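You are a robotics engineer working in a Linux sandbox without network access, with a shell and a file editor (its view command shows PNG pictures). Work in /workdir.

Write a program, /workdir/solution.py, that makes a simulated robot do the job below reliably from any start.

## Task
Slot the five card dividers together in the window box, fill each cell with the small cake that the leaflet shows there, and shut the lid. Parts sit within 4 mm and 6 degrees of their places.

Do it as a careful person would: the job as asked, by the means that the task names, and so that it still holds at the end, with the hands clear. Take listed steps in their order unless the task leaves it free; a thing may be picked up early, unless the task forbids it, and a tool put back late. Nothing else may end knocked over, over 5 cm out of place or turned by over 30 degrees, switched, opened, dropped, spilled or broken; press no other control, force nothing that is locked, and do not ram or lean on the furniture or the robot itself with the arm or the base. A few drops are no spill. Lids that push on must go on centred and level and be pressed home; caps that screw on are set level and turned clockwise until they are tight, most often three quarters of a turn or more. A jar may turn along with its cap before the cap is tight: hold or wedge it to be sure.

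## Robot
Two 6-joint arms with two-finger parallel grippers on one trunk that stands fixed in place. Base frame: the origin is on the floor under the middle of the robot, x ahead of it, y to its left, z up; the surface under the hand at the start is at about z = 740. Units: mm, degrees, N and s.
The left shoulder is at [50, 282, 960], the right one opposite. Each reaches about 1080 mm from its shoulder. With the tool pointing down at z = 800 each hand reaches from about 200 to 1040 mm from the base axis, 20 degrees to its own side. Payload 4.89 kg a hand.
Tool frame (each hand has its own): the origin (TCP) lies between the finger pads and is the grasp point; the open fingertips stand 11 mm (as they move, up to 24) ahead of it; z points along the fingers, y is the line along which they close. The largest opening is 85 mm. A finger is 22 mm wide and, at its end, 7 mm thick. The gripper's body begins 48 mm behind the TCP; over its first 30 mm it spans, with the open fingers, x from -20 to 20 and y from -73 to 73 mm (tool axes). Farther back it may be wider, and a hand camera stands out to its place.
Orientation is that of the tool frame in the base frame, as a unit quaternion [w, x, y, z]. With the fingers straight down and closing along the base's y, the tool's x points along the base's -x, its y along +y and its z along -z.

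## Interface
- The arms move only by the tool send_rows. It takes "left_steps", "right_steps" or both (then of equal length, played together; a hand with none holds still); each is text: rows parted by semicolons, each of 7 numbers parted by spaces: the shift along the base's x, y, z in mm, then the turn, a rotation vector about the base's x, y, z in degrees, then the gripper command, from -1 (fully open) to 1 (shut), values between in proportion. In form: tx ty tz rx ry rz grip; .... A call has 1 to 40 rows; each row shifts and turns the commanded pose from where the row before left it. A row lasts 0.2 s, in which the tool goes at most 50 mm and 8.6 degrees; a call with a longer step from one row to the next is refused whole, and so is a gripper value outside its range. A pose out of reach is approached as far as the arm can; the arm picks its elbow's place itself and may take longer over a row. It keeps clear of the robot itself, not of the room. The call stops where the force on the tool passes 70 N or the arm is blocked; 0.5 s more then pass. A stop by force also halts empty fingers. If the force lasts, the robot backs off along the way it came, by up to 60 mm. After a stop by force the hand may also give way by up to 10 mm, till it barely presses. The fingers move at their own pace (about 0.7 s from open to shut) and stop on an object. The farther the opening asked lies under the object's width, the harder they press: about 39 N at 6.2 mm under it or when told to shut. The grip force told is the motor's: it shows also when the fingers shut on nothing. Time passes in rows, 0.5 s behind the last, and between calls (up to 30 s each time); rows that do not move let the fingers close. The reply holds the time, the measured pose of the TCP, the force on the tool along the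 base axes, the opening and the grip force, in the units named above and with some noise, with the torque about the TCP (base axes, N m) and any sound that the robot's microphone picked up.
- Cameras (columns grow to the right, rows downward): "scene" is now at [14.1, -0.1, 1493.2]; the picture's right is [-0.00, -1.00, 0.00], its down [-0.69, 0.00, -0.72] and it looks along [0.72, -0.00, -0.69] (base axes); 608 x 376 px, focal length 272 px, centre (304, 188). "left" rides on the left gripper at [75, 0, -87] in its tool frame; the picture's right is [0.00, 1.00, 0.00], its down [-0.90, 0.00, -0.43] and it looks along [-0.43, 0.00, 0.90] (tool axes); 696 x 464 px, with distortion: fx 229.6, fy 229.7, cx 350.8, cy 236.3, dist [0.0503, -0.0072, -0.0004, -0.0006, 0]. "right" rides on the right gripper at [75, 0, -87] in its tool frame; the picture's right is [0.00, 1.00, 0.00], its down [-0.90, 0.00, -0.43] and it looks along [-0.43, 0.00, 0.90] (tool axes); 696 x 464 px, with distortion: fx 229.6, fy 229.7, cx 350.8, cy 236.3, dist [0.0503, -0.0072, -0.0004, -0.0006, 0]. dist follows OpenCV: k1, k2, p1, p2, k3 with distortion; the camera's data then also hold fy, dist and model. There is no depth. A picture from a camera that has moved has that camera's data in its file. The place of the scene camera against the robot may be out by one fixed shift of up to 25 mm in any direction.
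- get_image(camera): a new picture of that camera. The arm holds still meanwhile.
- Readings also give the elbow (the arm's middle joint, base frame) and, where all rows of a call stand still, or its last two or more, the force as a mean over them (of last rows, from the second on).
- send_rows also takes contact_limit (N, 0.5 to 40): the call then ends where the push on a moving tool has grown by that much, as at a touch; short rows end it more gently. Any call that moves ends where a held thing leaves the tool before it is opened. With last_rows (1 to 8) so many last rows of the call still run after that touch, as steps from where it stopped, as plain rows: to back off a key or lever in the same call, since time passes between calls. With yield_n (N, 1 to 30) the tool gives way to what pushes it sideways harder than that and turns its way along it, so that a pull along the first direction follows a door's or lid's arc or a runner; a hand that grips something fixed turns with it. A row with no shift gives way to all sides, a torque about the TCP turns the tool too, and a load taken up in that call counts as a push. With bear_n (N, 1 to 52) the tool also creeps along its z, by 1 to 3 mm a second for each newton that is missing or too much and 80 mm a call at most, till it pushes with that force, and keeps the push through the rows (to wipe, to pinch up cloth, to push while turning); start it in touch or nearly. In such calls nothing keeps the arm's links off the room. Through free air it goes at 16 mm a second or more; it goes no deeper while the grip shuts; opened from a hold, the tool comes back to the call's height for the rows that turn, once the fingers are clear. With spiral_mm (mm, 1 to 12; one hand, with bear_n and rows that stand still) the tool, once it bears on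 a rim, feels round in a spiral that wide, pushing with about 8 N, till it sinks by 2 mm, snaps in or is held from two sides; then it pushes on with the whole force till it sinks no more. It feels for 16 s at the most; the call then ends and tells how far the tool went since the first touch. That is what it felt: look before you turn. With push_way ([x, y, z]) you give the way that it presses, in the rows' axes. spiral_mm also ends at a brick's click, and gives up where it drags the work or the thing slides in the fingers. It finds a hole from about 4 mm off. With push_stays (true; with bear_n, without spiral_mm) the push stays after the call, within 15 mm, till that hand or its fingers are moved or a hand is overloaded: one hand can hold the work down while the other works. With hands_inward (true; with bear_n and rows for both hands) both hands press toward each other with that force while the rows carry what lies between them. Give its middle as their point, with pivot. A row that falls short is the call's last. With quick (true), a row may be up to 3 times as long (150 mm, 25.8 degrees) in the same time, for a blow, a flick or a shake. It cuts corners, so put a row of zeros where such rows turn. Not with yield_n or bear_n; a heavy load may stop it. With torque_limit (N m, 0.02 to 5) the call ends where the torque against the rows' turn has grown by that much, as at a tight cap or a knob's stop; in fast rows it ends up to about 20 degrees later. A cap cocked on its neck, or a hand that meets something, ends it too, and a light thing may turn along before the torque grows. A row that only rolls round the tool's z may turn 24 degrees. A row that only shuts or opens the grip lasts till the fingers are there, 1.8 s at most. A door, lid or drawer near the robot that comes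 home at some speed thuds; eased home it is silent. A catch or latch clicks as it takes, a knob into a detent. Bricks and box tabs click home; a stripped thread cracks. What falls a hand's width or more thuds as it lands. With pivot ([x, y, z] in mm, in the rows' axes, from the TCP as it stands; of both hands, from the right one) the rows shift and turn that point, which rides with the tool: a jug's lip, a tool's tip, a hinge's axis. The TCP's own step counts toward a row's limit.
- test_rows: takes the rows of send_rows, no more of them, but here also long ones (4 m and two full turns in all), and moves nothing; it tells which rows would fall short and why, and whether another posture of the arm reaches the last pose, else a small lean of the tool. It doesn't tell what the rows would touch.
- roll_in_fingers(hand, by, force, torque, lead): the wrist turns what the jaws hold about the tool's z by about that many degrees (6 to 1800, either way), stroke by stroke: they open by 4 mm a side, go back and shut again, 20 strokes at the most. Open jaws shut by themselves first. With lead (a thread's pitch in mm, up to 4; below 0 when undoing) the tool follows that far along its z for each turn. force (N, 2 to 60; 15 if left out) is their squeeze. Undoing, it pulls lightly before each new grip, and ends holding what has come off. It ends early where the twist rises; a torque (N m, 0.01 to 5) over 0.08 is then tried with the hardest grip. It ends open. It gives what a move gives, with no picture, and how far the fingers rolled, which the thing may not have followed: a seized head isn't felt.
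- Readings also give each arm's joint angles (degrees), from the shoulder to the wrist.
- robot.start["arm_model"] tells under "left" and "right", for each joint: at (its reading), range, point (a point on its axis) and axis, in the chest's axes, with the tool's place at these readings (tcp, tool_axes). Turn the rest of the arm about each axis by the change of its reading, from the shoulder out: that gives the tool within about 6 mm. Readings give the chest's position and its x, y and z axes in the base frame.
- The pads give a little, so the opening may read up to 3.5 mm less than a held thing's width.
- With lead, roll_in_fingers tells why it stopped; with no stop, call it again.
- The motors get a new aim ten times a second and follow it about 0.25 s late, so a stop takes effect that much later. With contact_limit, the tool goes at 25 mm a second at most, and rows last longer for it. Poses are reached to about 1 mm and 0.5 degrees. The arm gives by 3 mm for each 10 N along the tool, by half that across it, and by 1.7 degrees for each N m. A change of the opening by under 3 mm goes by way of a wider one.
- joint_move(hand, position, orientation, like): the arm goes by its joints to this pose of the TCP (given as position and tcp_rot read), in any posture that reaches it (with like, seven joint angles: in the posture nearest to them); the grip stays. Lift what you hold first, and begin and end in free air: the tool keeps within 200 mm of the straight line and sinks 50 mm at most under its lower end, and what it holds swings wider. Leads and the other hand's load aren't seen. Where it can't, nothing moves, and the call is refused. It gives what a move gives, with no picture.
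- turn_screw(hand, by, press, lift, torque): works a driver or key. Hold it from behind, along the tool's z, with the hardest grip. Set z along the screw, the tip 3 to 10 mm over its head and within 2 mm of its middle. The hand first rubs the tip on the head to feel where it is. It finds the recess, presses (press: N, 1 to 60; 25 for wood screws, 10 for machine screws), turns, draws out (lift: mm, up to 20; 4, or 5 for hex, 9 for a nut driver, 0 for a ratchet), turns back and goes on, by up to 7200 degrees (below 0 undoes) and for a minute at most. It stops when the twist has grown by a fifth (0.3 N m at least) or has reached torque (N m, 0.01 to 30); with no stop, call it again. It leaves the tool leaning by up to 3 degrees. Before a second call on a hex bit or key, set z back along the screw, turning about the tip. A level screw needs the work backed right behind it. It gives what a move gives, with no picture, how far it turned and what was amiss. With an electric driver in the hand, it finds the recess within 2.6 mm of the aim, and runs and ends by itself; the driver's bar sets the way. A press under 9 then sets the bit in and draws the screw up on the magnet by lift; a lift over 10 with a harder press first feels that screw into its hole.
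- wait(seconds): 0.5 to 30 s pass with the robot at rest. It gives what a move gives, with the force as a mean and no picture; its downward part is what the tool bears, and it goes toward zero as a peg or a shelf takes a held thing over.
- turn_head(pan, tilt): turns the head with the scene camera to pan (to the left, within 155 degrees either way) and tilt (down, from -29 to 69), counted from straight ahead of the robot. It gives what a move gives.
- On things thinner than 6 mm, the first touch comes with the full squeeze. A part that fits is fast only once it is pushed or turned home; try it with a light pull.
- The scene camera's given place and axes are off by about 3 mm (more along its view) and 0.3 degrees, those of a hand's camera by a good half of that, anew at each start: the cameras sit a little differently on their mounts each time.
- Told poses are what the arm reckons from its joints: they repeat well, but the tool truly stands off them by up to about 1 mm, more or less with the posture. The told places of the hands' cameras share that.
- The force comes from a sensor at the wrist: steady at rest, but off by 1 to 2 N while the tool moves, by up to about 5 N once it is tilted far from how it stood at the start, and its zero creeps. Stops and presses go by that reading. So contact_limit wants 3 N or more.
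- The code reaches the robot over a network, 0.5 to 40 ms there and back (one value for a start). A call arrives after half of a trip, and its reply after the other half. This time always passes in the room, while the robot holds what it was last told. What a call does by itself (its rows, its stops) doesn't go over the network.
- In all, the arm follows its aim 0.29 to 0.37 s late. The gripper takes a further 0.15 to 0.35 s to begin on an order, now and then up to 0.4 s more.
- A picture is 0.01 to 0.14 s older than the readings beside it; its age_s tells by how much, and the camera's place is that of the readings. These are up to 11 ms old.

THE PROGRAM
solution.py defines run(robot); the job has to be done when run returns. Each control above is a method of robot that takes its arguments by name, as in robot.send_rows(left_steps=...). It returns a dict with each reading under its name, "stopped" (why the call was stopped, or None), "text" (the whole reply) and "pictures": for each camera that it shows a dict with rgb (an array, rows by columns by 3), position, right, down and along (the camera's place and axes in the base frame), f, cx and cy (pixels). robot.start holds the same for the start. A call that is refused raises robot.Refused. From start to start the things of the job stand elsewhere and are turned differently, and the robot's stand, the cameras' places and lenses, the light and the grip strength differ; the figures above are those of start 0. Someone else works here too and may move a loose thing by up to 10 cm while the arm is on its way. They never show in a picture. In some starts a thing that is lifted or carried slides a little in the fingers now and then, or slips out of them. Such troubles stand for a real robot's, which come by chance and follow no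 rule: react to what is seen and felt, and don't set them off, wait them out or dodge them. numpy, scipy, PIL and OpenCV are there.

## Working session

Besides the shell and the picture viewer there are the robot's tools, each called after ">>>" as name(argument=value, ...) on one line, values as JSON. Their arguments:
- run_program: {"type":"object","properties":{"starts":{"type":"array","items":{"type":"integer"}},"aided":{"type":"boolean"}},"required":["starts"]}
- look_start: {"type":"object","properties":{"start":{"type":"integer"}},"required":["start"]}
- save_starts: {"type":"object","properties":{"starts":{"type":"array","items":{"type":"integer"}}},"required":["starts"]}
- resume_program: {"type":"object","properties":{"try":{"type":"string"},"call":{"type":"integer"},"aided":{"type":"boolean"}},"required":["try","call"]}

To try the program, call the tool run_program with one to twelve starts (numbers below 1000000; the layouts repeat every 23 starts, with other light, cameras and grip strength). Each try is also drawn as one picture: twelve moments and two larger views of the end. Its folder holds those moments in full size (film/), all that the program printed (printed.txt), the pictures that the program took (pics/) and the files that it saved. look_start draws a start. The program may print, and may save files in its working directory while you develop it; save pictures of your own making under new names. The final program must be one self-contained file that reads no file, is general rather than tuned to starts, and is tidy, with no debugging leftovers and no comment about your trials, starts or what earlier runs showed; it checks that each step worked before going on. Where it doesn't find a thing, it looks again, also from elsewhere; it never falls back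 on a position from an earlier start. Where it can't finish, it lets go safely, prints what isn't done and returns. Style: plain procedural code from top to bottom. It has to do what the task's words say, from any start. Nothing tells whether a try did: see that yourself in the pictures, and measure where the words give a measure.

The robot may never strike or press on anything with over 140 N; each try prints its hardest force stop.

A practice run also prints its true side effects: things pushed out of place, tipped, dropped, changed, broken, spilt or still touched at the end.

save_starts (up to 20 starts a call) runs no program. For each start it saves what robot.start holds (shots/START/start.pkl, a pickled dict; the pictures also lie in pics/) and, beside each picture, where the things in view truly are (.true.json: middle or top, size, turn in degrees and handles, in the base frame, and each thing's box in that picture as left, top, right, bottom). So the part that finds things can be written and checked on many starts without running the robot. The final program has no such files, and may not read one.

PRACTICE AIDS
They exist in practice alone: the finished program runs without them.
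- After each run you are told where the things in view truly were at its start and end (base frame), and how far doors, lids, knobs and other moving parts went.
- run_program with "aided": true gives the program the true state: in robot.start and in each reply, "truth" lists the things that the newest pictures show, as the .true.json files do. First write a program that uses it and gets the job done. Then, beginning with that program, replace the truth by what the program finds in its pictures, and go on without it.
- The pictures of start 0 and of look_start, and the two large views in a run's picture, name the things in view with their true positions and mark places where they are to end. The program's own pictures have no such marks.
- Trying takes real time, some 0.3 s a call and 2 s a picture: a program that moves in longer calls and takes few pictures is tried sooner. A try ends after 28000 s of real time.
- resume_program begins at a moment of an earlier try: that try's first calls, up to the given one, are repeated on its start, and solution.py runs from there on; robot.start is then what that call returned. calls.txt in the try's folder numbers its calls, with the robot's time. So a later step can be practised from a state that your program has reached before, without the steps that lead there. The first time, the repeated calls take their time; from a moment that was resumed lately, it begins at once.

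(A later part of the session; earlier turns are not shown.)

```bash
cd /workdir; cat dev/p9_act.py
```

```text
# ---------------------------------------------------------------- handling the cakes

def release(hand, width):
    set_opening(hand, width)
    state["load"][hand] = state["held"][hand] = None


def follow_cake(cake, hand):
    """How far the cake stands from where it was noted, as far as this hand's camera can tell."""
    view = look(hand)
    seen = fit_level([view], cake, 6.0) if cake["kind"] else fit_cup([view], cake["middle"])
    shift, sight = seen["middle"] - cake["middle"], cake["middle"] - view["place"]
    if tilt_of(cake) > 10.0 or np.linalg.norm(sight[:2]) > -sight[2]:
        across = view["tool"][1][:, 1]
        shift = across * (shift @ across) * (cake["kind"] is not None)
    if np.linalg.norm(shift) > 9.0 or seen["quality"] < (0.25 if cake["kind"] else -1.0):
        raise Trouble("a cake is not where it was")
    cake["middle"] = cake["middle"] + shift
    return np.append(shift, (0.0, 0.0))


def note_held(cake, hand, grip):
    cake["where"], cake["grip"] = "hand", grip
    state["held"][hand] = cake
    state["load"][hand] = np.array([[*(cake["middle"] - grip[:3]) @ tool_axes(grip), 25.0]])


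def close_on_cake(hand, widths, wide):
    """Closes the fingers to one width after the other till they hold something gently. Tells whether they do."""
    for width in widths:
        set_opening(hand, width)
        if squeeze(hand) > (0.3 if width == widths[-1] else 0.55):
            return True
        set_opening(hand, wide)
    return False


def lift_cake(cake, hand):
    grip = state["pose"][hand]
    if not close_on_cake(hand, CAKE_WIDTH - np.arange(3.0), CAKE_OPENING):
        raise Trouble("the fingers closed on no cake")
    note_held(cake, hand, grip)
    glide(hand, [raised(grip, 40.0)], 14.0)


def take_cake(cake, hand, grip):
    travel(hand, backed(grip, 70.0), CAKE_OPENING)
    for back in (30.0, 0.0):
        grip = grip + follow_cake(cake, hand)
        glide(hand, [backed(grip, back)], 12.0)
    lift_cake(cake, hand)


def put_cake(cake, hand, drop):
    """Sets the held cake down on the table or the board."""
    travel(hand, raised(drop, 40.0))
    glide(hand, [raised(drop, 8.0)], 12.0)
    feel(hand, drop, 4.0, 1.5)
    placed = carried(cake, drop)
    cake.update(where="table", middle=placed["middle"], axis=UP if placed["axis"][2] > 0.77 else placed["axis"])
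    release(hand, CAKE_OPENING)
    glide(hand, [backed(state["pose"][hand], 70.0)], 14.0)


def return_cake(cake, hand):
    """Sets the held cake on a free place, as it lay when it was taken."""
    glide(hand, [raised(state["pose"][hand], max(0.0, RIM_Z + 58.0 - state["pose"][hand][2]))], 10.0)
    drop = plan_drop(cake, hand, cake["grip"], cake["grip"][4], tilt_of(cake), [state["box"]], SIDE)
    put_cake(cake, hand, cake["grip"] if drop is None else drop)


def shift_cake(cake, boxes, fetchers=tuple(SIDE)):
    """Moves a cake to a free place clear of the box's frames, and turns it toward upright on the way."""
    inspect(cake)
    plan = plan_shift(cake, boxes, fetchers)
    if plan is None:
        raise Trouble("a cake lies where no hand can take it")
    hand, grip, drop = plan
    take_cake(cake, hand, grip)
    put_cake(cake, hand, drop)
    inspect(cake)


def stand_cakes_up():
    for _ in range(4 * len(CELLS)):
        toppled = [cake for cake in cakes_at("table") if tilt_of(cake) > 10.0]
        if not toppled:
            return
        shift_cake(min(toppled, key=tilt_of), [state["box"]])
    raise Trouble("the toppled cakes do not stay upright")


def lower_cake(cake, hand, cell):
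    """Sets the held cake in the middle of its cell."""
    for _ in range(3):
        pose = cell_pose(hand, cell, state["box"])
        if pose is None:
            raise Trouble("a cell is out of reach")
        turn = pose[3] - state["box"][2]
        travel(hand, raised(pose, 50.0))
        view = look(hand)
        if box_stays(hand, view):
            break
    else:
        raise Trouble("the box does not stay in its place")
    take_measured_pose(hand)
    held = carried(cake, state["pose"][hand])
    seen = fit_level([view], held, 4.0)
    slide = (seen["middle"] - held["middle"]) @ heading(pose[3])
    if seen["quality"] < 0.2 or abs(slide) > 3.5:
        raise Trouble("the cake has slid in the fingers or out of them")
    pose = over_cell(cell, state["box"], [state["box"][2] + turn])[0]
    pose[:3] -= heading(pose[3]) * (slide - np.clip(0.4 * slide, -0.6, 0.6))
    glide(hand, [raised(pose, 50.0), raised(pose, 20.0)], 10.0)
    if feel(hand, pose, 4.0, 2.0) and state["pose"][hand][2] > pose[2] + 4.0:
        glide(hand, [raised(pose, 50.0)], 10.0)
        raise Trouble("the cake does not go down into its cell")
    cake.update(where="cell", cell=cell, middle=to_world(state["box"], CELLS[cell]), axis=UP)
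    release(hand, CELL_OPENING)
    glide(hand, [raised(pose, 10.0)], 4.0)
    glide(hand, [raised(pose, 50.0)], 14.0)
    if fit_level([look(hand)], cake, 4.0)["quality"] < 0.15:
        raise Trouble("the cake is not to be seen in its cell")


def fill_cell(cell):
    """Brings a cake of the kind that the leaflet shows to a cell, by way of the table if one hand cannot."""
    for _ in range(4):
        if any(cake["cell"] == cell for cake in cakes_at("cell")):
            return
        stand_cakes_up()
        hands = cell_hands(cell, state["box"])
        cakes = [cake for cake in cakes_at("table") if cake["kind"] == state["kinds"][cell]]
        if not cakes or not hands:
            raise Trouble("no %s cake can be brought to its cell" % state["kinds"][cell])
        plan = plan_filling(cell, cakes)
        if plan:
            cake, hand, grip = plan
            take_cake(cake, hand, grip)
            lower_cake(cake, hand, cell)
        else:
            shift_cake(cakes[0], [state["box"]], hands)
    raise Trouble("no cake gets within reach of its cell")


# ---------------------------------------------------------------- handling the box and the cards

def drag_box(goal):
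    """Slides the box by a wall to the goal."""
    plan = plan_drag(state["box"], goal)
    if plan is None:
        raise Trouble("no hand can slide the box")
    hand, wall, grip = plan
    travel(hand, raised(drag_path(state["box"], goal, wall, grip, 2)[0], 45.0), WALL_OPENING)
    follow_box([look(hand)])
    path = drag_path(state["box"], goal, wall, grip, 21)
    glide(hand, [raised(path[0], 45.0), raised(path[0], 18.0)], 12.0)
    if feel(hand, path[0], 5.0, 3.0):
        raise Trouble("the fingers do not get over the box's wall")
    set_opening(hand, 0.0)
    if not holds(hand):
        raise Trouble("the fingers closed on no wall")
    glide(hand, path[1:], 10.0, 3.0)
    note_box(goal)
    set_opening(hand, WALL_OPENING)
    glide(hand, [raised(path[-1], 45.0)], 12.0)
    follow_box([look(hand)], 9.0)


def bring_box_near():
    """Slides the box to where the arms reach all of it, after clearing the cakes out of its way."""
    for _ in range(3):
        plan = plan_box()
        if plan is None:
            raise Trouble("there is no place at which the arms reach the whole box")
        goal, blocking = plan
        if np.allclose(goal, state["box"]):
            return
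        for cake in blocking:
            shift_cake(cake, np.linspace(state["box"], goal, 16))
        drag_box(goal)
        if workable(state["box"]):
            return
    raise Trouble("the box does not get within reach")


def pick_card(card, hand, grip, frame, foot):
    """Pinches a card that stands in this frame with its foot at that height, and lifts it."""
    pose = pinch(frame, foot + CARD_HEIGHT - CARD_GRIP_DEPTH, grip)
    set_opening(hand, CARD_OPENING)
    travel(hand, raised(pose, 60.0))
    glide(hand, [raised(pose, 18.0)], 14.0)
    if feel(hand, pose, 5.0, 3.0):
        raise Trouble("the fingers do not get over a divider")
    set_opening(hand, 0.0)
    if not holds(hand):
        raise Trouble("the fingers closed on no divider")
    spine = to_world(frame, combinations(np.linspace(-0.46, 0.46, 13) * card["length"], [0], [foot + 14]))
    card.update(where="hand", grip=grip,
                balls=np.column_stack([(spine - pose[:3]) @ tool_axes(pose), np.full(len(spine), 14.0)]))
    state["held"][hand], state["load"][hand] = card, card["balls"]
    glide(hand, [raised(pose, 20.0)], 5.0)
    glide(hand, [raised(pose, 60.0)], 14.0)


def take_card(card, hand, grip):
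    """Takes a card from where it stands: in or beside the rack, or loose in the box."""
    top = BOARD_Z + CARD_HEIGHT
    if card["where"] == "loose":
        frame = seat(card, state["box"]) + card["off"] + [0.0, 0.0, plan_way_in(card, hand, [grip], state["box"])[1]]
        pick_card(card, hand, grip, frame, FLOOR_Z + card["proud"] - 5.0)
        return
    if "grip" in card and card["where"] == "rack":
        views = views_of(to_world(card["frame"], (0.0, 0.0, top)), 230.0, 3)
        card["frame"][:2] = fit_frame(views, card_pairs(card["length"], top), card["frame"], 8.0, 0.5)[0][:2]
    travel(hand, raised(pinch(card["frame"], top - CARD_GRIP_DEPTH, grip), 60.0), CARD_OPENING + 22.0)
    frame, quality = fit_frame([look(hand)], card_pairs(card["length"], top, False), card["frame"], 4.0, 0.5)
    if quality < 0.1:
        raise Trouble("a divider is not where it was")
    card["frame"][:2] = to_world(card["frame"], to_frame(card["frame"], frame) * (0, 1, 0))[:2]
    pick_card(card, hand, grip, card["frame"], BOARD_Z)


def sink(hand, home, lift, limit=5.0, step=1.5, enough=4.0):
    """Feels its way down between edges, if need be from a little to either side. Tells how far it stays short."""
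    def shortfall(offset):
        goal = home + np.append(offset * heading(home[3] + 90.0), (0.0, 0.0))
        glide(hand, [raised(state["pose"][hand], home[2] + lift - state["pose"][hand][2]), raised(goal, lift)], 6.0)
        feel(hand, raised(goal, -2.0), limit, step)
        if state["held"][hand] is not None and not holds(hand):
            raise Trouble("the divider has slipped from the fingers")
        return measured(hand)[0][2] - home[2]

    shortfalls = {}
    for offset in (0.0, 0.9, -0.9, 1.8, -1.8, 2.7, -2.7):
        shortfalls[offset] = shortfall(offset)
        if shortfalls[offset] < enough:
            return shortfalls[offset]
    return shortfall(min(shortfalls, key=lambda offset: shortfalls[offset] + 0.5 * abs(offset)))


def return_card(card, hand):
    """Presses the held card level on the board beside its rack, however it hangs in the fingers, and lets go."""
    aside = 13.0 if card["length"] == SHORT_CARD else -13.0
    frame = np.array([*to_world(card["rack"], (0.0, aside, 0.0))[:2], card["rack"][2]])
    pose = pinch(frame, BOARD_Z + CARD_HEIGHT - CARD_GRIP_DEPTH, card["grip"])
    state["load"][hand] = np.vstack([card["balls"], card["balls"] + (0.0, 0.0, 25.0, 0.0)])
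    glide(hand, [raised(state["pose"][hand], max(0.0, RIM_Z + 80.0 - state["pose"][hand][2]))], 10.0)
    travel(hand, raised(pose, 60.0))
    feel(hand, raised(pose, -12.0), 12.0, 1.5)
    card.update(where="rack", frame=frame)
    release(hand, CARD_OPENING)
    glide(hand, [raised(state["pose"][hand], 25.0)], 5.0)
    glide(hand, [raised(pose, 60.0)], 12.0)


def lower_card(card, hand, grip):
    """Brings the held card askew under the rim, turns it straight and feels it down into its slots."""
    for _ in range(3):
        way = plan_way_in(card, hand, [grip], state["box"])
        if way is None:
            raise Trouble("a divider's seat is out of reach")
        travel(hand, card_path(card, state["box"], *way)[0])
        if box_stays(hand, look(hand)):
            break
    else:
        raise Trouble("the box does not stay in its place")
    over, under, straight, _ = card_path(card, state["box"], *way)
    glide(hand, [over])
    if feel(hand, under, 4.0, 2.5):
        raise Trouble("the divider does not get under the box's rim")
    glide(hand, [straight], 5.0, 2.0)
    follow_box([look(hand)])
    home, along = card_path(card, state["box"], *way)[3], heading(straight[3])
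    home[:3] -= along * ((home[:3] - straight[:3]) @ along)
    shortfall = sink(hand, home, straight[2] - home[2])
    if shortfall > CARD_GRIP_DEPTH + 3.0:
        raise Trouble("the divider does not find its slots")
    card.update(where="loose", proud=0.0, off=np.zeros(3))
    release(hand, CARD_OPENING)
    glide(hand, [raised(state["pose"][hand], 55.0)], 12.0)
    view = look(hand)
    follow_box([view])
    if shortfall > 4.0:
        press_card(card)
    note_card(card, [view])
    if card["where"] != "box":
        raise Trouble("the divider does not sit in its place")


def fingers_in_box(frames, tips, alongs, width):
    """The hand and the tool poses with the fingertips at that height across each frame, within the box."""
    grips = combinations(alongs, FLIPS, (0.0, -8.0, 8.0, -16.0, 16.0))
    paths = np.array([[pinch(frame, tips, grip, width) for frame in frames] for grip in grips])
    paths = np.concatenate([paths, raised(paths[:, :1], 45.0)], 1)
    blocks = obstacles(("box", *cakes_at("astray"))) + wall_blocks(state["box"])
    effort = 0.3 * abs(grips[:, 2]) + 0.005 * abs(paths[:, 0, 3])
    rooms = {hand: room_along(hand, paths, width, blocks) for hand in SIDE}
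    score, hand, index = max((min(room, 6.0) - effort[index] - 1e3 * (room < 1.0), hand, index) for hand in SIDE
                             for index, room in enumerate(rooms[hand]))
    if score < -500.0:
        raise Trouble("no hand reaches into the box")
    return hand, paths[index, :-1]


def press_card(card):
    """Presses a card home by its middle, and notes how far its top still stands too high."""
    hand, (pose,) = fingers_in_box([seat(card, state["box"])], FLOOR_Z + CARD_HEIGHT, (0.0,), 0.0)
    travel(hand, raised(pose, 45.0), 0.0)
    glide(hand, [raised(pose, 22.0)], 12.0)
    feel(hand, raised(pose, -3.0), 6.0, 1.0)
    card["proud"] = max(0.0, state["pose"][hand][2] - pose[2])
    glide(hand, [raised(pose, 45.0)], 12.0)


def square_card(card):
    """Draws a short card in the box square, with the shut fingers resting on the top of one end."""
    home = seat(card, state["box"])
    askew = card["off"][2]
    frames = [home + [0.0, 0.0, turn - np.clip(0.4 * askew, -4.5, 4.5)] for turn in (askew, -1.2 * np.sign(askew))]
    hand, (start, goal) = fingers_in_box(frames, FLOOR_Z + CARD_HEIGHT, (-46.0, 46.0), 0.0)
    travel(hand, raised(start, 45.0), 0.0)
    glide(hand, [raised(start, 14.0)], 12.0)
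    glide(hand, [raised(start, 2.0)], 2.0)
    play(hand, between([raised(start, 2.0)] * 6 + [raised(goal, 2.0)], 1.0), bear_n=3.5)
    glide(hand, [raised(goal, 8.0)], 2.0)
    glide(hand, [raised(goal, 45.0)], 12.0)


def set_card(card):
    if card["where"] == "box":
        return
    plan = plan_card(card, state["box"])
    if plan is None and plan_card(card, state["box"], state["cakes"]):
        shift_cake(min(cakes_at("table"), key=lambda cake: np.linalg.norm(cake["middle"][:2] - card["frame"][:2])),
                   [state["box"]])
        plan = plan_card(card, state["box"])
    if plan is None:
        raise Trouble("no hand can bring a divider to the box")
    if card["where"] != "rack":
        take_card(card, *plan)
        return_card(card, plan[0])
    take_card(card, *plan)
    lower_card(card, *plan)
    if abs(card["off"][2]) > 3.5:
        square_card(card)


# ---------------------------------------------------------------- setting the box right, and the lid

def centre_cake(cake):
    """Draws a cake to the middle of its cell with the shut fingers resting lightly on its top."""
    way, points = off_centre(cake), surface(cake)
    rolling = np.cross(cake["axis"], UP)
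    way += rolling * (way @ rolling)
    way *= 1.0 + 1.0 / max(np.linalg.norm(way), 2.0)
    top = cake["middle"][2] + points[np.hypot(*points[:, :2].T) < 12.0, 2].max(initial=CAKE_HEIGHT / 2)
    frames = [(*place[:2], state["box"][2]) for place in (cake["middle"], cake["middle"] + way)]
    hand, (start, goal) = fingers_in_box(frames, top - 3.0, (0.0,), 0.0)
    travel(hand, raised(start, 45.0), 0.0)
    glide(hand, [raised(start, 10.0)], 12.0)
    feel(hand, start, 4.0, 1.0)
    start[2] = goal[2] = max(start[2], state["pose"][hand][2] - 2.5)
    glide(hand, [start, goal], 1.0)
    glide(hand, [raised(goal, 8.0)], 2.0)
    glide(hand, [raised(goal, 45.0)], 12.0)


def fetch_stray(cake):
    """Takes a cake that lies amiss out of the box and sets it on the table. Tells whether it came."""
    plan = plan_fetch(cake)
    if plan is None:
        return False
    hand, grip, high, snug, wide = plan
    noted = cake["middle"]
    travel(hand, raised(high, 45.0), wide, (cake,))
    follow_box([look(hand)])
    grip, high = (pose + np.append(cake["middle"] - noted, (0.0, 0.0)) for pose in (grip, high))
    glide(hand, [raised(high, 45.0), raised(high, 16.0)], 10.0)
    feel(hand, high, 4.0, 1.0)
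    set_opening(hand, snug)
    widths = np.arange(snug - 1.5, 34.9, -1.5)
    for first in range(min(3, len(widths))):
        if sink(hand, grip, high[2] - grip[2], 4.0, 1.0, 3.0) > 5.0:
            break
        grip = state["pose"][hand]
        lift = between([grip, raised(grip, 14.0)], 3.0)[1:]
        if close_on_cake(hand, widths[first:first + 3], snug) and not play(hand, lift) and holds(hand):
            note_held(cake, hand, grip)
            return_cake(cake, hand)
            return True
        set_opening(hand, snug)
    glide(hand, [raised(state["pose"][hand], 14.0)], 3.0)
    glide(hand, [raised(high, 45.0)], 10.0)
    return False


def tidy_box():
    """Takes strays out of the box, turns the cards square and centres the cakes. Tells whether all then sits right."""
    for slack in np.linspace(0.0, 0.8, 6):
        look_into_box()
        strays = sorted(cakes_at("astray"), key=lambda cake: -cake["middle"][2])
        askew = [card for card in cards_at("box") if abs(card["off"][2]) > 2.3 + slack]
        aside = [cake for cake in cakes_at("cell") if np.linalg.norm(off_centre(cake)) > 2.3 + slack]
        if not strays and not askew and not aside:
            return True
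        if (askew and not slack) or not any(fetch_stray(cake) for cake in strays):
            for card in askew:
                square_card(card)
            for cake in strays + aside:
                centre_cake(cake)
    return False


def finish_box():
    """Makes sure that each cell has its cake and that all sits right."""
    for cell in range(len(CELLS)):
        fill_cell(cell)
    tidy = tidy_box()
    if len({cake["cell"] for cake in cakes_at("cell")}) < len(CELLS):
        raise Trouble("a cell is without its cake")
    if not tidy:
        print("Not done: some things in the box may sit a little out of their places.")


def lead_lid():
    """Leads the lid down with one finger and presses it home."""
    plan = plan_lid(state["box"])
    if plan is None:
        raise Trouble("no hand reaches the lid")
    hand, grip = plan
    angles = np.arange(state["lid"] + 8.0, 5.9, -1.5)
    travel(hand, raised(lid_path(state["box"], grip, angles)[0], 30.0), LID_OPENING)
    if state["lid"] > 90.0:
        follow_box([look(hand)])
    path = lid_path(state["box"], grip, angles)
    glide(hand, [raised(path[0], 30.0), path[0]], 8.0)
    glide(hand, path[1:])
    shut = lid_path(state["box"], grip, [0.0])[0]
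    feel(hand, raised(shut, -4.0), 5.0, 1.0)
    glide(hand, [raised(shut, 30.0)], 8.0)
    glide(hand, [within_reach(hand, raised(shut, 130.0))])


def shut_lid():
    for _ in range(3):
        lead_lid()
        state["lid"] = 60.0
        state["lid"] = lid_angle(views_of(to_world(state["box"], (0, -40.0, RIM_Z)), 270.0, 3))
        if state["lid"] < 2.5:
            return
    raise Trouble("the lid does not shut")


# ---------------------------------------------------------------- the job

def still_held(thing, hand):
    return holds(hand) or (thing.get("kind") is not None
                           and fit_level([look(hand)], carried(thing, state["pose"][hand]), 4.0)["quality"] > 0.5)


def free_hand(hand):
    """Puts back what the hand still holds and draws it out of the work."""
    thing = state["held"][hand]
    if thing is not None and still_held(thing, hand):
        (return_cake if "kind" in thing else return_card)(thing, hand)
    elif thing is not None:
        thing["where"] = "lost"
    release(hand, CARD_OPENING if state["width"][hand] <= CARD_OPENING else max(state["width"][hand], CELL_OPENING))
    if state["pose"][hand][2] < RIM_Z + 60.0:
        glide(hand, [within_reach(hand, backed(state["pose"][hand], 60.0))], 10.0)


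def take_stock():
    """Frees the hands, looks at everything anew and sets right what has gone amiss in the box."""
    for hand in SIDE:
        free_hand(hand)
    if state["lid"] > 90.0:
        all_seen = look_round()
        if not workable(state["box"]):
            bring_box_near()
        if cards_at("box", "lost") or not all_seen:
            tidy_box()


def attempt(step, *things):
    """Does a step; after trouble it takes stock and tries again."""
    for tries in range(6):
        try:
            if tries:
                take_stock()
            return step(*things)
        except (Trouble, state["robot"].Refused) as trouble:
            print("Trouble:", trouble)
            last = trouble
    raise Trouble(last)


def park():
    """Leaves both hands empty and clear of the work."""
    for hand in (*SIDE, *SIDE):
        try:
            if np.linalg.norm(state["pose"][hand] - rest_pose(hand)) > 20.0:
                free_hand(hand)
                travel(hand, rest_pose(hand), alone=False)
        except (Trouble, state["robot"].Refused) as trouble:
            print("Trouble:", trouble)


def run(robot):
    begin(robot)
    try:
        attempt(look_round)
        read = attempt(read_leaflet)
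        attempt(bring_box_near)
        if not read and not attempt(read_leaflet):
            raise Trouble("the leaflet cannot be read")
        for card in state["cards"]:
            attempt(set_card, card)
        for cell in range(len(CELLS)):
            attempt(fill_cell, cell)
        attempt(finish_box)
        attempt(shut_lid)
    except Trouble as trouble:
        print("Given up: %s. Not done: %d dividers, %d cakes and the lid."
              % (trouble, len(SLOTS) + 1 - len(cards_at("box")), len(CELLS) - len(cakes_at("cell"))))
    park()
```

View /workdir/runs/047_start199/film.png

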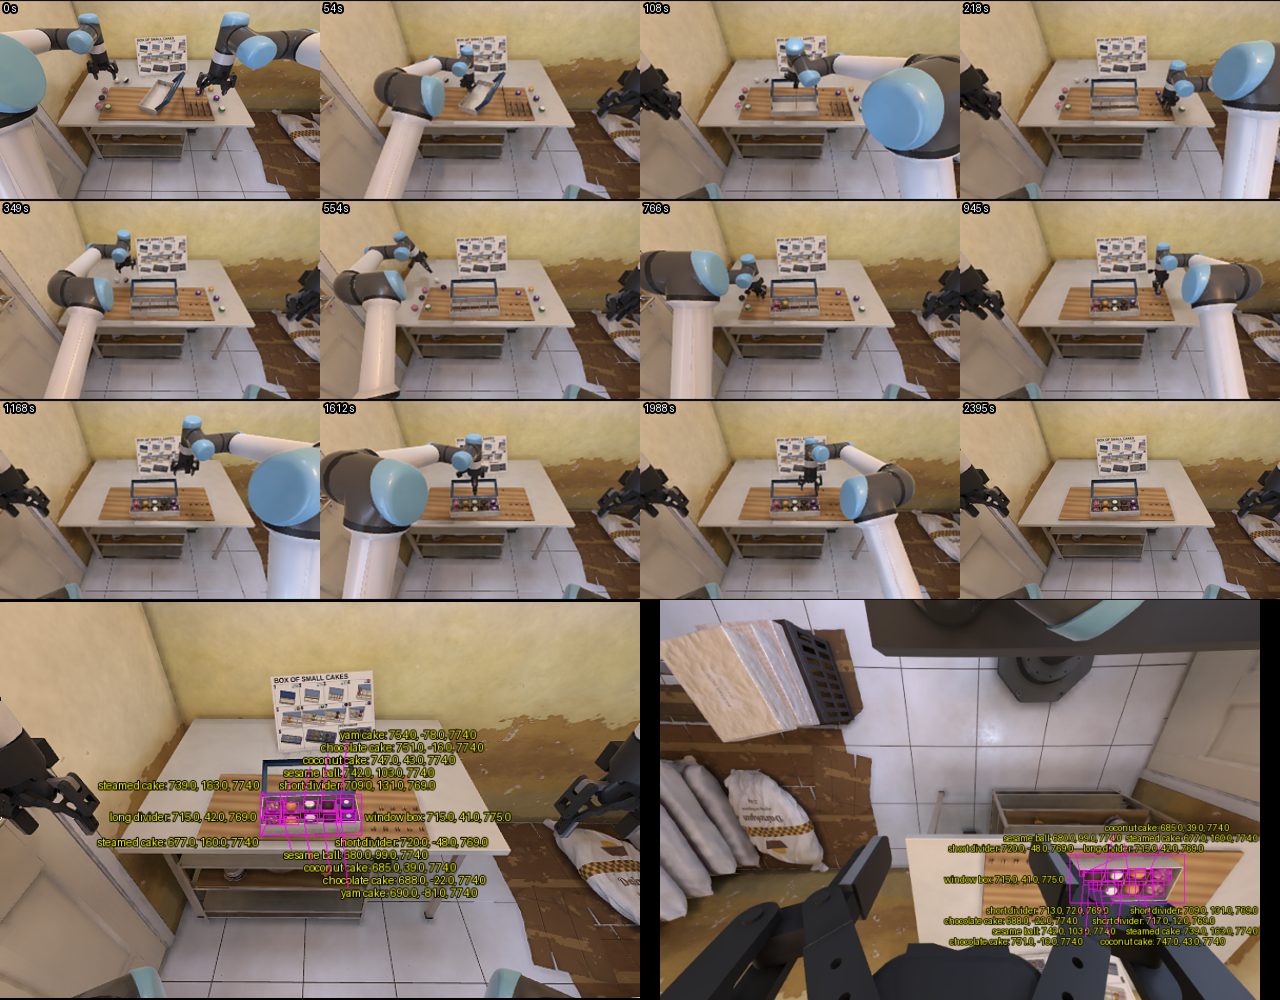

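View /workdir/runs/047_start192/film.png

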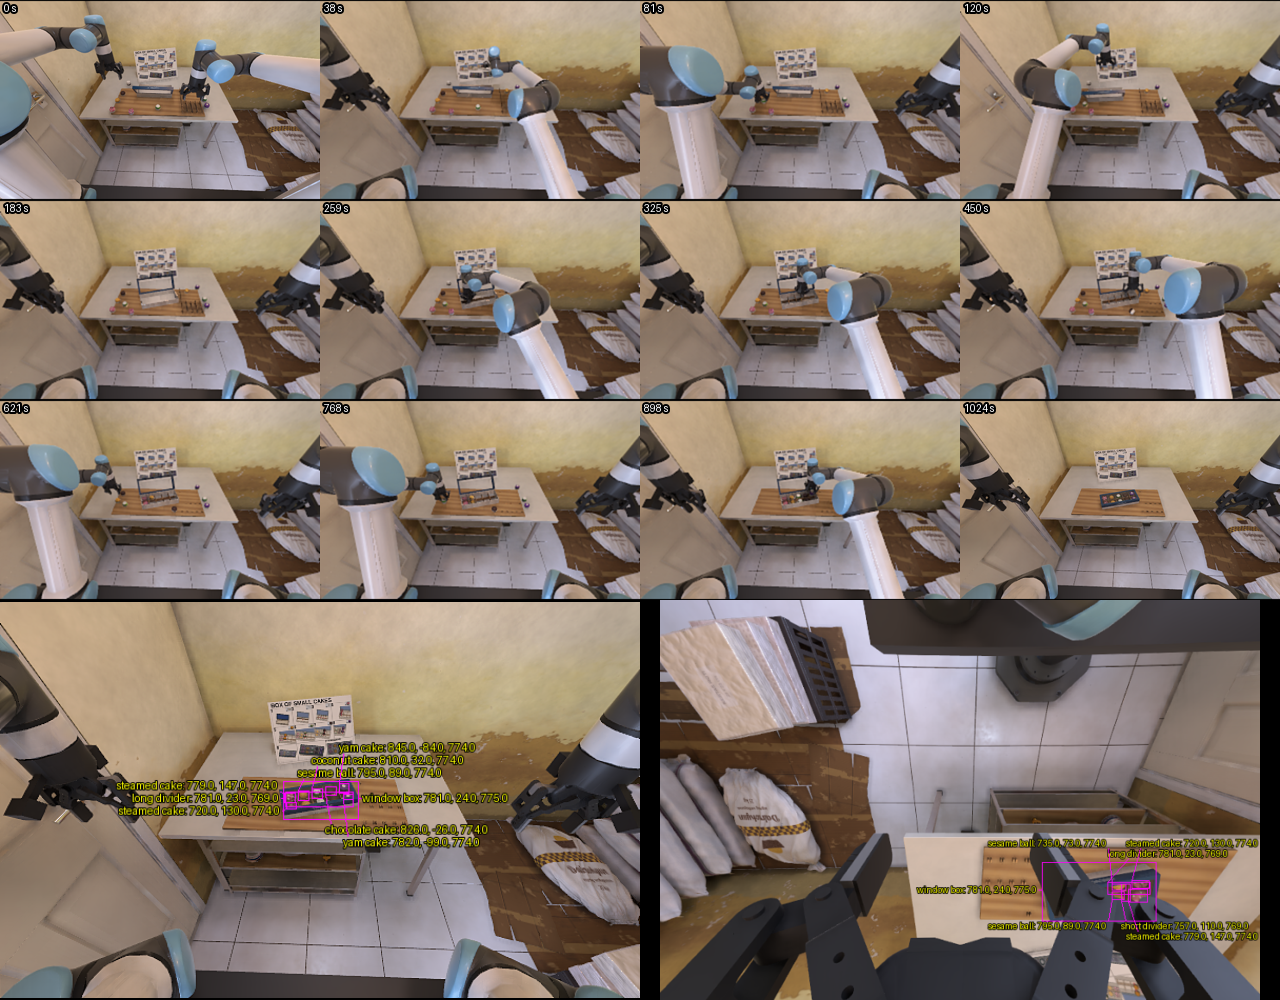

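```bash
cd /workdir; cat dev/p8_look.py; cat dev/p0_head.py
```

```text
# ---------------------------------------------------------------- looking round

CAMERA, SIGHT = np.array([75.0, 0.0, -87.0]), np.array([-0.26, 0.0, 0.966])
SURVEYS = (((740, 380, 1010, 0, 10), (890, 380, 1010, 0, 10), (880, 120, 1010, 0, 10), (740, 120, 1010, 0, 10)),
           ((700, 470, 980, 30, 0), (880, 470, 980, 30, 25), (930, 250, 980, -30, 25), (900, 20, 980, -40, 25),
            (720, 20, 980, -60, 5), (680, 250, 980, 0, 0)))


def look(hand):
    """A picture by the hand's camera, taken once the arm has come to rest."""
    rest(hand)
    shot = state["robot"].get_image(camera=hand)["pictures"][hand]
    return make_view(hand, shot, measured(hand), opening(hand))


def viewpoints(target, distances, yaws, pitches):
    """Tool poses whose camera faces a point, whether each hand can take them, and whether the lid is in between."""
    choices = combinations(distances, yaws, pitches)
    poses = np.column_stack([np.zeros((len(choices), 3)), choices[:, 1:]])
    sights = tool_axes(poses) @ SIGHT * choices[:, :1]
    poses[:, :3] = target - sights - tool_axes(poses) @ CAMERA
    lines = target - sights[:, None] * np.linspace(0.15, 1.0, 30)[:, None]
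    good = {hand: room_along(hand, poses[:, None], 85.0, obstacles()) > 15.0 for hand in SIDE}
    return poses, good, gaps(lines, 12.0, lid_blocks(state["box"], state["lid"])) < 0.0


def views_of(target, distance, count, hands=tuple(SIDE)):
    """Pictures of a point: one from as steeply above as can be, the others from directions far apart."""
    poses, good, hidden = viewpoints(target, [distance], np.arange(-150.0, 151.0, 30.0), (-15.0, 0.0, 15.0, 25.0))
    hand = max(hands, key=lambda hand: good[hand].sum())
    if not good[hand].any():
        raise Trouble("no hand gets a view of %s" % np.round(target))
    costs = 0.001 * abs(poses[:, 3]) + 0.5 * hidden + 1e3 * ~good[hand]
    ways, views = tool_axes(poses) @ SIGHT, []
    merits, apart = -3.0 * ways[:, 2], np.full(len(poses), 2.0)
    for _ in range(count):
        best = np.argmax(merits - costs)
        travel(hand, poses[best], None if state["held"][hand] else 85.0)
        views.append(look(hand))
        merits = apart = np.minimum(apart, np.linalg.norm(ways - ways[best], axis=1))
    return views


def survey(stations):
    """Pictures of the table by both hands, from these poses of the left hand and their mirror images."""
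    views = []
    for hand, side in SIDE.items():
        own = []
        for station in stations:
            pose = within_reach(hand, np.multiply(station, (1, side, 1, side, 1)))
            while clearance(hand, pose, 85.0, room_blocks())[0] < 25.0:
                pose[:2] -= (5.0, 15.0)
            travel(hand, pose, 85.0)
            own.append(look(hand))
        if hand not in state["white"]:
            calibrate_camera(hand, own)
        views += own
    return views


def read_leaflet():
    """Notes which kind of cake the leaflet shows in each cell. Tells whether it could be read."""
    foot = np.array([*state["board"][:2] + (395.0, -100.0), TABLE_Z + 20.0])
    poses, good, hidden = viewpoints(foot, np.arange(340.0, 700.0, 40.0), np.arange(-45.0, 46.0, 7.5),
                                     np.arange(15.0, 46.0, 5.0))
    costs = np.linalg.norm(poses[:, :3] - foot, axis=1) + 2.0 * abs(poses[:, 3]) + 500.0 * hidden
    costs, readings = costs + 1e6 * ~(good["left"] | good["right"]), []
    while costs.min() < 1e6 and len(readings) < 8 and min(readings, default=[1.0])[0] > 0.1:
        best = costs.argmin()
        hand = "right" if good["right"][best] else "left"
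        travel(hand, poses[best], 85.0)
        readings.append(min(map(read_panel, leaflet_panels(look(hand))), default=(1e3, [])))
        costs += 400.0 * (np.linalg.norm(poses[:, :3] - poses[best, :3], axis=1) < 100.0)
    miss, kinds = min(readings, default=(1e3, []))
    state["kinds"] = kinds if miss < 0.17 else []
    return miss < 0.17


def settled(views, cake):
    """A nearly upright cake stands on the board or on the table, or it leans on the board's edge."""
    if tilt_of(cake) > 45.0:
        return cake
    local = to_frame(state["board"], cake["middle"])[:2]
    beyond = abs(local) - BOARD_HALF
    ways = [(ground(cake["middle"]) + CAKE_HEIGHT / 2, UP)]
    if -8.0 < beyond.max() < 30.0:
        outward = turn_z(state["board"][2])[:2, beyond.argmax()] * np.sign(local[beyond.argmax()])
        ways = [(TABLE_Z + CAKE_HEIGHT / 2, UP), (BOARD_Z + CAKE_HEIGHT / 2, UP),
                (TABLE_Z + rest_height(LEANING), leaned(LEANING * outward))]
    near = nearest_views(views, cake["middle"], 4)
    fits = [fit_level(near, dict(cake, middle=np.append(cake["middle"][:2], z), axis=axis)) for z, axis in ways]
    return max(fits, key=lambda fit: fit["quality"])


def note_cakes(views):
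    """Notes the cakes that are not yet in their cells. Tells whether all ten are known."""
    state["cakes"] = cakes = cakes_at("cell")
    found = [settled(views, cake) for cake in find_cakes(views)]
    for cake in sorted(found, key=lambda cake: cake["kind"] is None):
        if len(cakes) < len(CELLS) and (cake["kind"] is None or sum(cake["kind"] == c["kind"] for c in cakes) < 2):
            cakes.append(cake)
    return len(cakes) == len(CELLS)


def look_round():
    """Finds the board, the box, the cards and the cakes, from more places if need be. Tells whether it saw all."""
    views = []
    for stations in SURVEYS:
        views += survey(stations)
        board = state["board"] if "board" in state else find_board(views)
        box = find_box(views)
        if board is None or box is None:
            continue
        state["board"] = board
        note_box(box)
        state["cards"] = state["cards"] or find_cards(views)
        if state["cards"] and note_cakes(views):
            return True
    if not state["cards"]:
        raise Trouble("the box and the dividers are not all to be seen")
    return False


def note_box(box):
    """Notes where the box stands, and with it the cakes in it."""
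    old = state.get("box", box)
    state["box"] = np.array([*box[:2], old[2] + wrap(box[2] - old[2])])
    for cake in cakes_at("cell", "astray"):
        cake["middle"] = to_world(box, to_frame(old, cake["middle"]))


def follow_box(views, spread=4.0):
    """Corrects the box's place from its rim in these views."""
    box, quality = fit_frame(views, rim_pairs(), state["box"], spread, spread / 3.0)
    if quality < 0.27:
        raise Trouble("the box is not where it was")
    note_box(box)


def box_stays(hand, view):
    """Tells whether the box is where it was. If not, the hand finds it anew from higher up, with what it holds."""
    try:
        follow_box([view])
        return True
    except Trouble:
        glide(hand, [within_reach(hand, raised(state["pose"][hand], RIM_Z + 170.0 - state["pose"][hand][2]))])
    box = find_box(views_of(to_world(state["box"], (0, 0, RIM_Z)), 290.0, 2, [hand]))
    if box is None or np.linalg.norm(box[:2] - state["box"][:2]) + abs(wrap(box[2] - state["box"][2])) < 2.0:
        raise Trouble("the box is not to be seen")
    note_box(box)
    return False


def carried(cake, pose):
    """A held cake as it lies when the tool is in this pose."""
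    turn = tool_axes(pose) @ tool_axes(cake["grip"]).T
    return dict(cake, middle=pose[:3] + turn @ (cake["middle"] - cake["grip"][:3]), axis=turn @ cake["axis"])


def note_card(card, views):
    """Notes from the brown edge of its top whether a card is in its seat, loose beside or above it, or not there."""
    home, top, end = seat(card, state["box"]), FLOOR_Z + CARD_HEIGHT, card["length"] / 2 - 8.0
    view = min(views, key=lambda view: abs(to_frame(home, view["place"])[1]))
    far = -np.copysign(CARD_THICK / 2, to_frame(home, view["place"])[1])
    red, blue, _ = tones(view)
    pairs, short = edge((-end, far, top), (end, far, top), (0, -0.8 * far, 0), end / 20), card["length"] == SHORT_CARD
    frame, quality = fit_frame([dict(view, grey=red - blue)], pairs, home, 6.0, 14.0 if short else 6.0)
    beside = not short and abs(to_frame(home, to_world(frame, pairs[[0, -1], 0]))[:, 1] - far / 5).max() > 3.8
    if card["where"] != "box":
        card["where"] = "lost" if quality < 0.18 else "loose" if beside or card["proud"] > 7.0 else "box"
    loose = card["where"] == "loose" and beside
    card["off"] = (frame - home) * (loose, loose, loose or short) * (quality >= 0.18)


def nearest_cell(cake):
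    return int(np.argmin(np.linalg.norm(to_world(state["box"], CELLS) - cake["middle"], axis=1)))


def off_centre(cake):
    """The level way from a cake to the middle of its cell; for a stray, on a little, to make room by the walls."""
    middle = CELLS[nearest_cell(cake)] * ((0.98, 0.92, 1.0) if cake["where"] == "astray" else 1.0)
    return (to_world(state["box"], middle) - cake["middle"]) * (1.0, 1.0, 0.0)


def note_standing(cake, views):
    """Notes just where a cake stands in its cell, or that it stands there no more."""
    near = nearest_views(views, cake["middle"], 4)
    upright = fit_level(near, cake, 5.0)
    toppled = fit_colour(near, upright, True)
    cake["middle"] = upright["middle"]
    if upright["quality"] < 0.3 or (tilt_of(toppled) > 45.0 and toppled["quality"] > upright["quality"] + 0.05):
        cake["where"] = "lost"


def note_stray(cake, views):
    """Notes a cake found in the box: as in its place if it stands upright in a finished cell of its kind."""
    state["cakes"].append(cake)
    if cake["middle"][2] > CELLS[0, 2] + 8.0:
        return
    cake["middle"][2] = CELLS[0, 2] + 2.0
    if tilt_of(cake) < 45.0:
        cake.update(middle=cake["middle"] - 2.0 * UP, axis=UP)
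        cake.update(fit_level(nearest_views(views, cake["middle"], 4), cake, 3.0), cell=nearest_cell(cake))
        if len(cards_at("box")) == len(state["cards"]) and state["kinds"][cake["cell"]] == cake["kind"]:
            cake["where"] = "cell"


def look_into_box():
    """Notes how the cards and the cakes lie in the box."""
    views = [views_of(to_world(state["box"], (x, 0.0, RIM_Z - 12.0)), 190.0, 1)[0] for x in (-90.0, 0.0, 90.0)]
    follow_box(views)
    for card in cards_at("box", "loose", "lost"):
        note_card(card, views)
    views += views_of(to_world(state["box"], (0.0, 0.0, RIM_Z - 12.0)), 230.0, 3)[1:]
    for cake in cakes_at("cell"):
        note_standing(cake, views)
    state["cakes"] = cakes_at("table", "cell")
    for cake in find_strays(views):
        note_stray(cake, views)


def lid_angle(views):
    """How far the lid stands open, from the dark front bar of its frame."""
    def shown(angle, shift):
        bar = lid_point(np.linspace(-130, 130, 14)[:, None], np.array([120.0, 124.0, 128.0, 111.0]), 0.0, angle)
        return share(views, "lid", to_world(state["box"], bar + [0.0, shift, 0.0])).mean(0) @ (1, 1, 1, -3) / 3.0

    quality, angle = max((shown(angle, shift) - 0.01 * abs(shift), angle) for angle in np.arange(0.0, 70.0, 1.5)
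                         for shift in np.arange(-6.0, 6.1, 1.5))
    return angle if quality > 0.5 else LID_OPEN


def inspect(cake):
    """Looks at a cake on the table from three sides, and notes how it lies and of which kind it is."""
    views = views_of(cake["middle"], 220.0, 3)
    cake["where"] = "sought"
    found = [fit for fit in find_cakes(views, cake["middle"]) if apart_from(fit["middle"], cakes_at("table"))]
    if found:
        nearest = min(found, key=lambda fit: np.linalg.norm(fit["middle"] - cake["middle"]))
        cake.update(settled(views, nearest))
    cake["where"] = "table"
    if not found:
        raise Trouble("a cake is not where it was")
"""Packs a window box: slots in five card dividers, sets ten small cakes as the leaflet shows, shuts the lid.

Lengths are in mm, angles in degrees, all in the robot's base frame unless said otherwise.
A tool pose is (x, y, z, yaw, pitch): the fingers always close along a level line, yaw turns the tool about the
vertical, and pitch leans it about the closing line (0 is straight down, positive points it away from its camera).
The box frame has x along the box, y toward the hinge and z up from the table's base frame zero.
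"""
import cv2
import numpy as np
from scipy import ndimage, optimize, sparse, spatial
from scipy.spatial.transform import Rotation

TABLE_Z = 740.0
BOARD_Z = TABLE_Z + 12.0
FLOOR_Z = BOARD_Z + 2.5
RIM_Z = BOARD_Z + 46.0
BOARD_HALF = np.array([160.0, 360.0])
BOX_X, BOX_Y, WALL = 152.5, 63.5, 2.5
LID_LENGTH, LID_SKIRT, LID_OPEN = 131.0, 19.0, 127.0
LONG_CARD, SHORT_CARD, CARD_HEIGHT, CARD_THICK = 298.0, 120.0, 28.0, 3.0
SLOTS = (-90.0, -30.0, 30.0, 90.0)
CAKE_HEIGHT, CAKE_RADIUS = 38.0, 21.5
KINDS = ("steamed", "sesame", "coconut", "chocolate", "yam")
SIDE = {"left": 1.0, "right": -1.0}
OTHER = {"left": "right", "right": "left"}
UP = np.array([0.0, 0.0, 1.0])
RING = np.stack([np.cos(np.arange(24) * np.pi / 12), np.sin(np.arange(24) * np.pi / 12), np.zeros(24)], 1)

state = {}


class Trouble(Exception):
    """A step did not work."""
```

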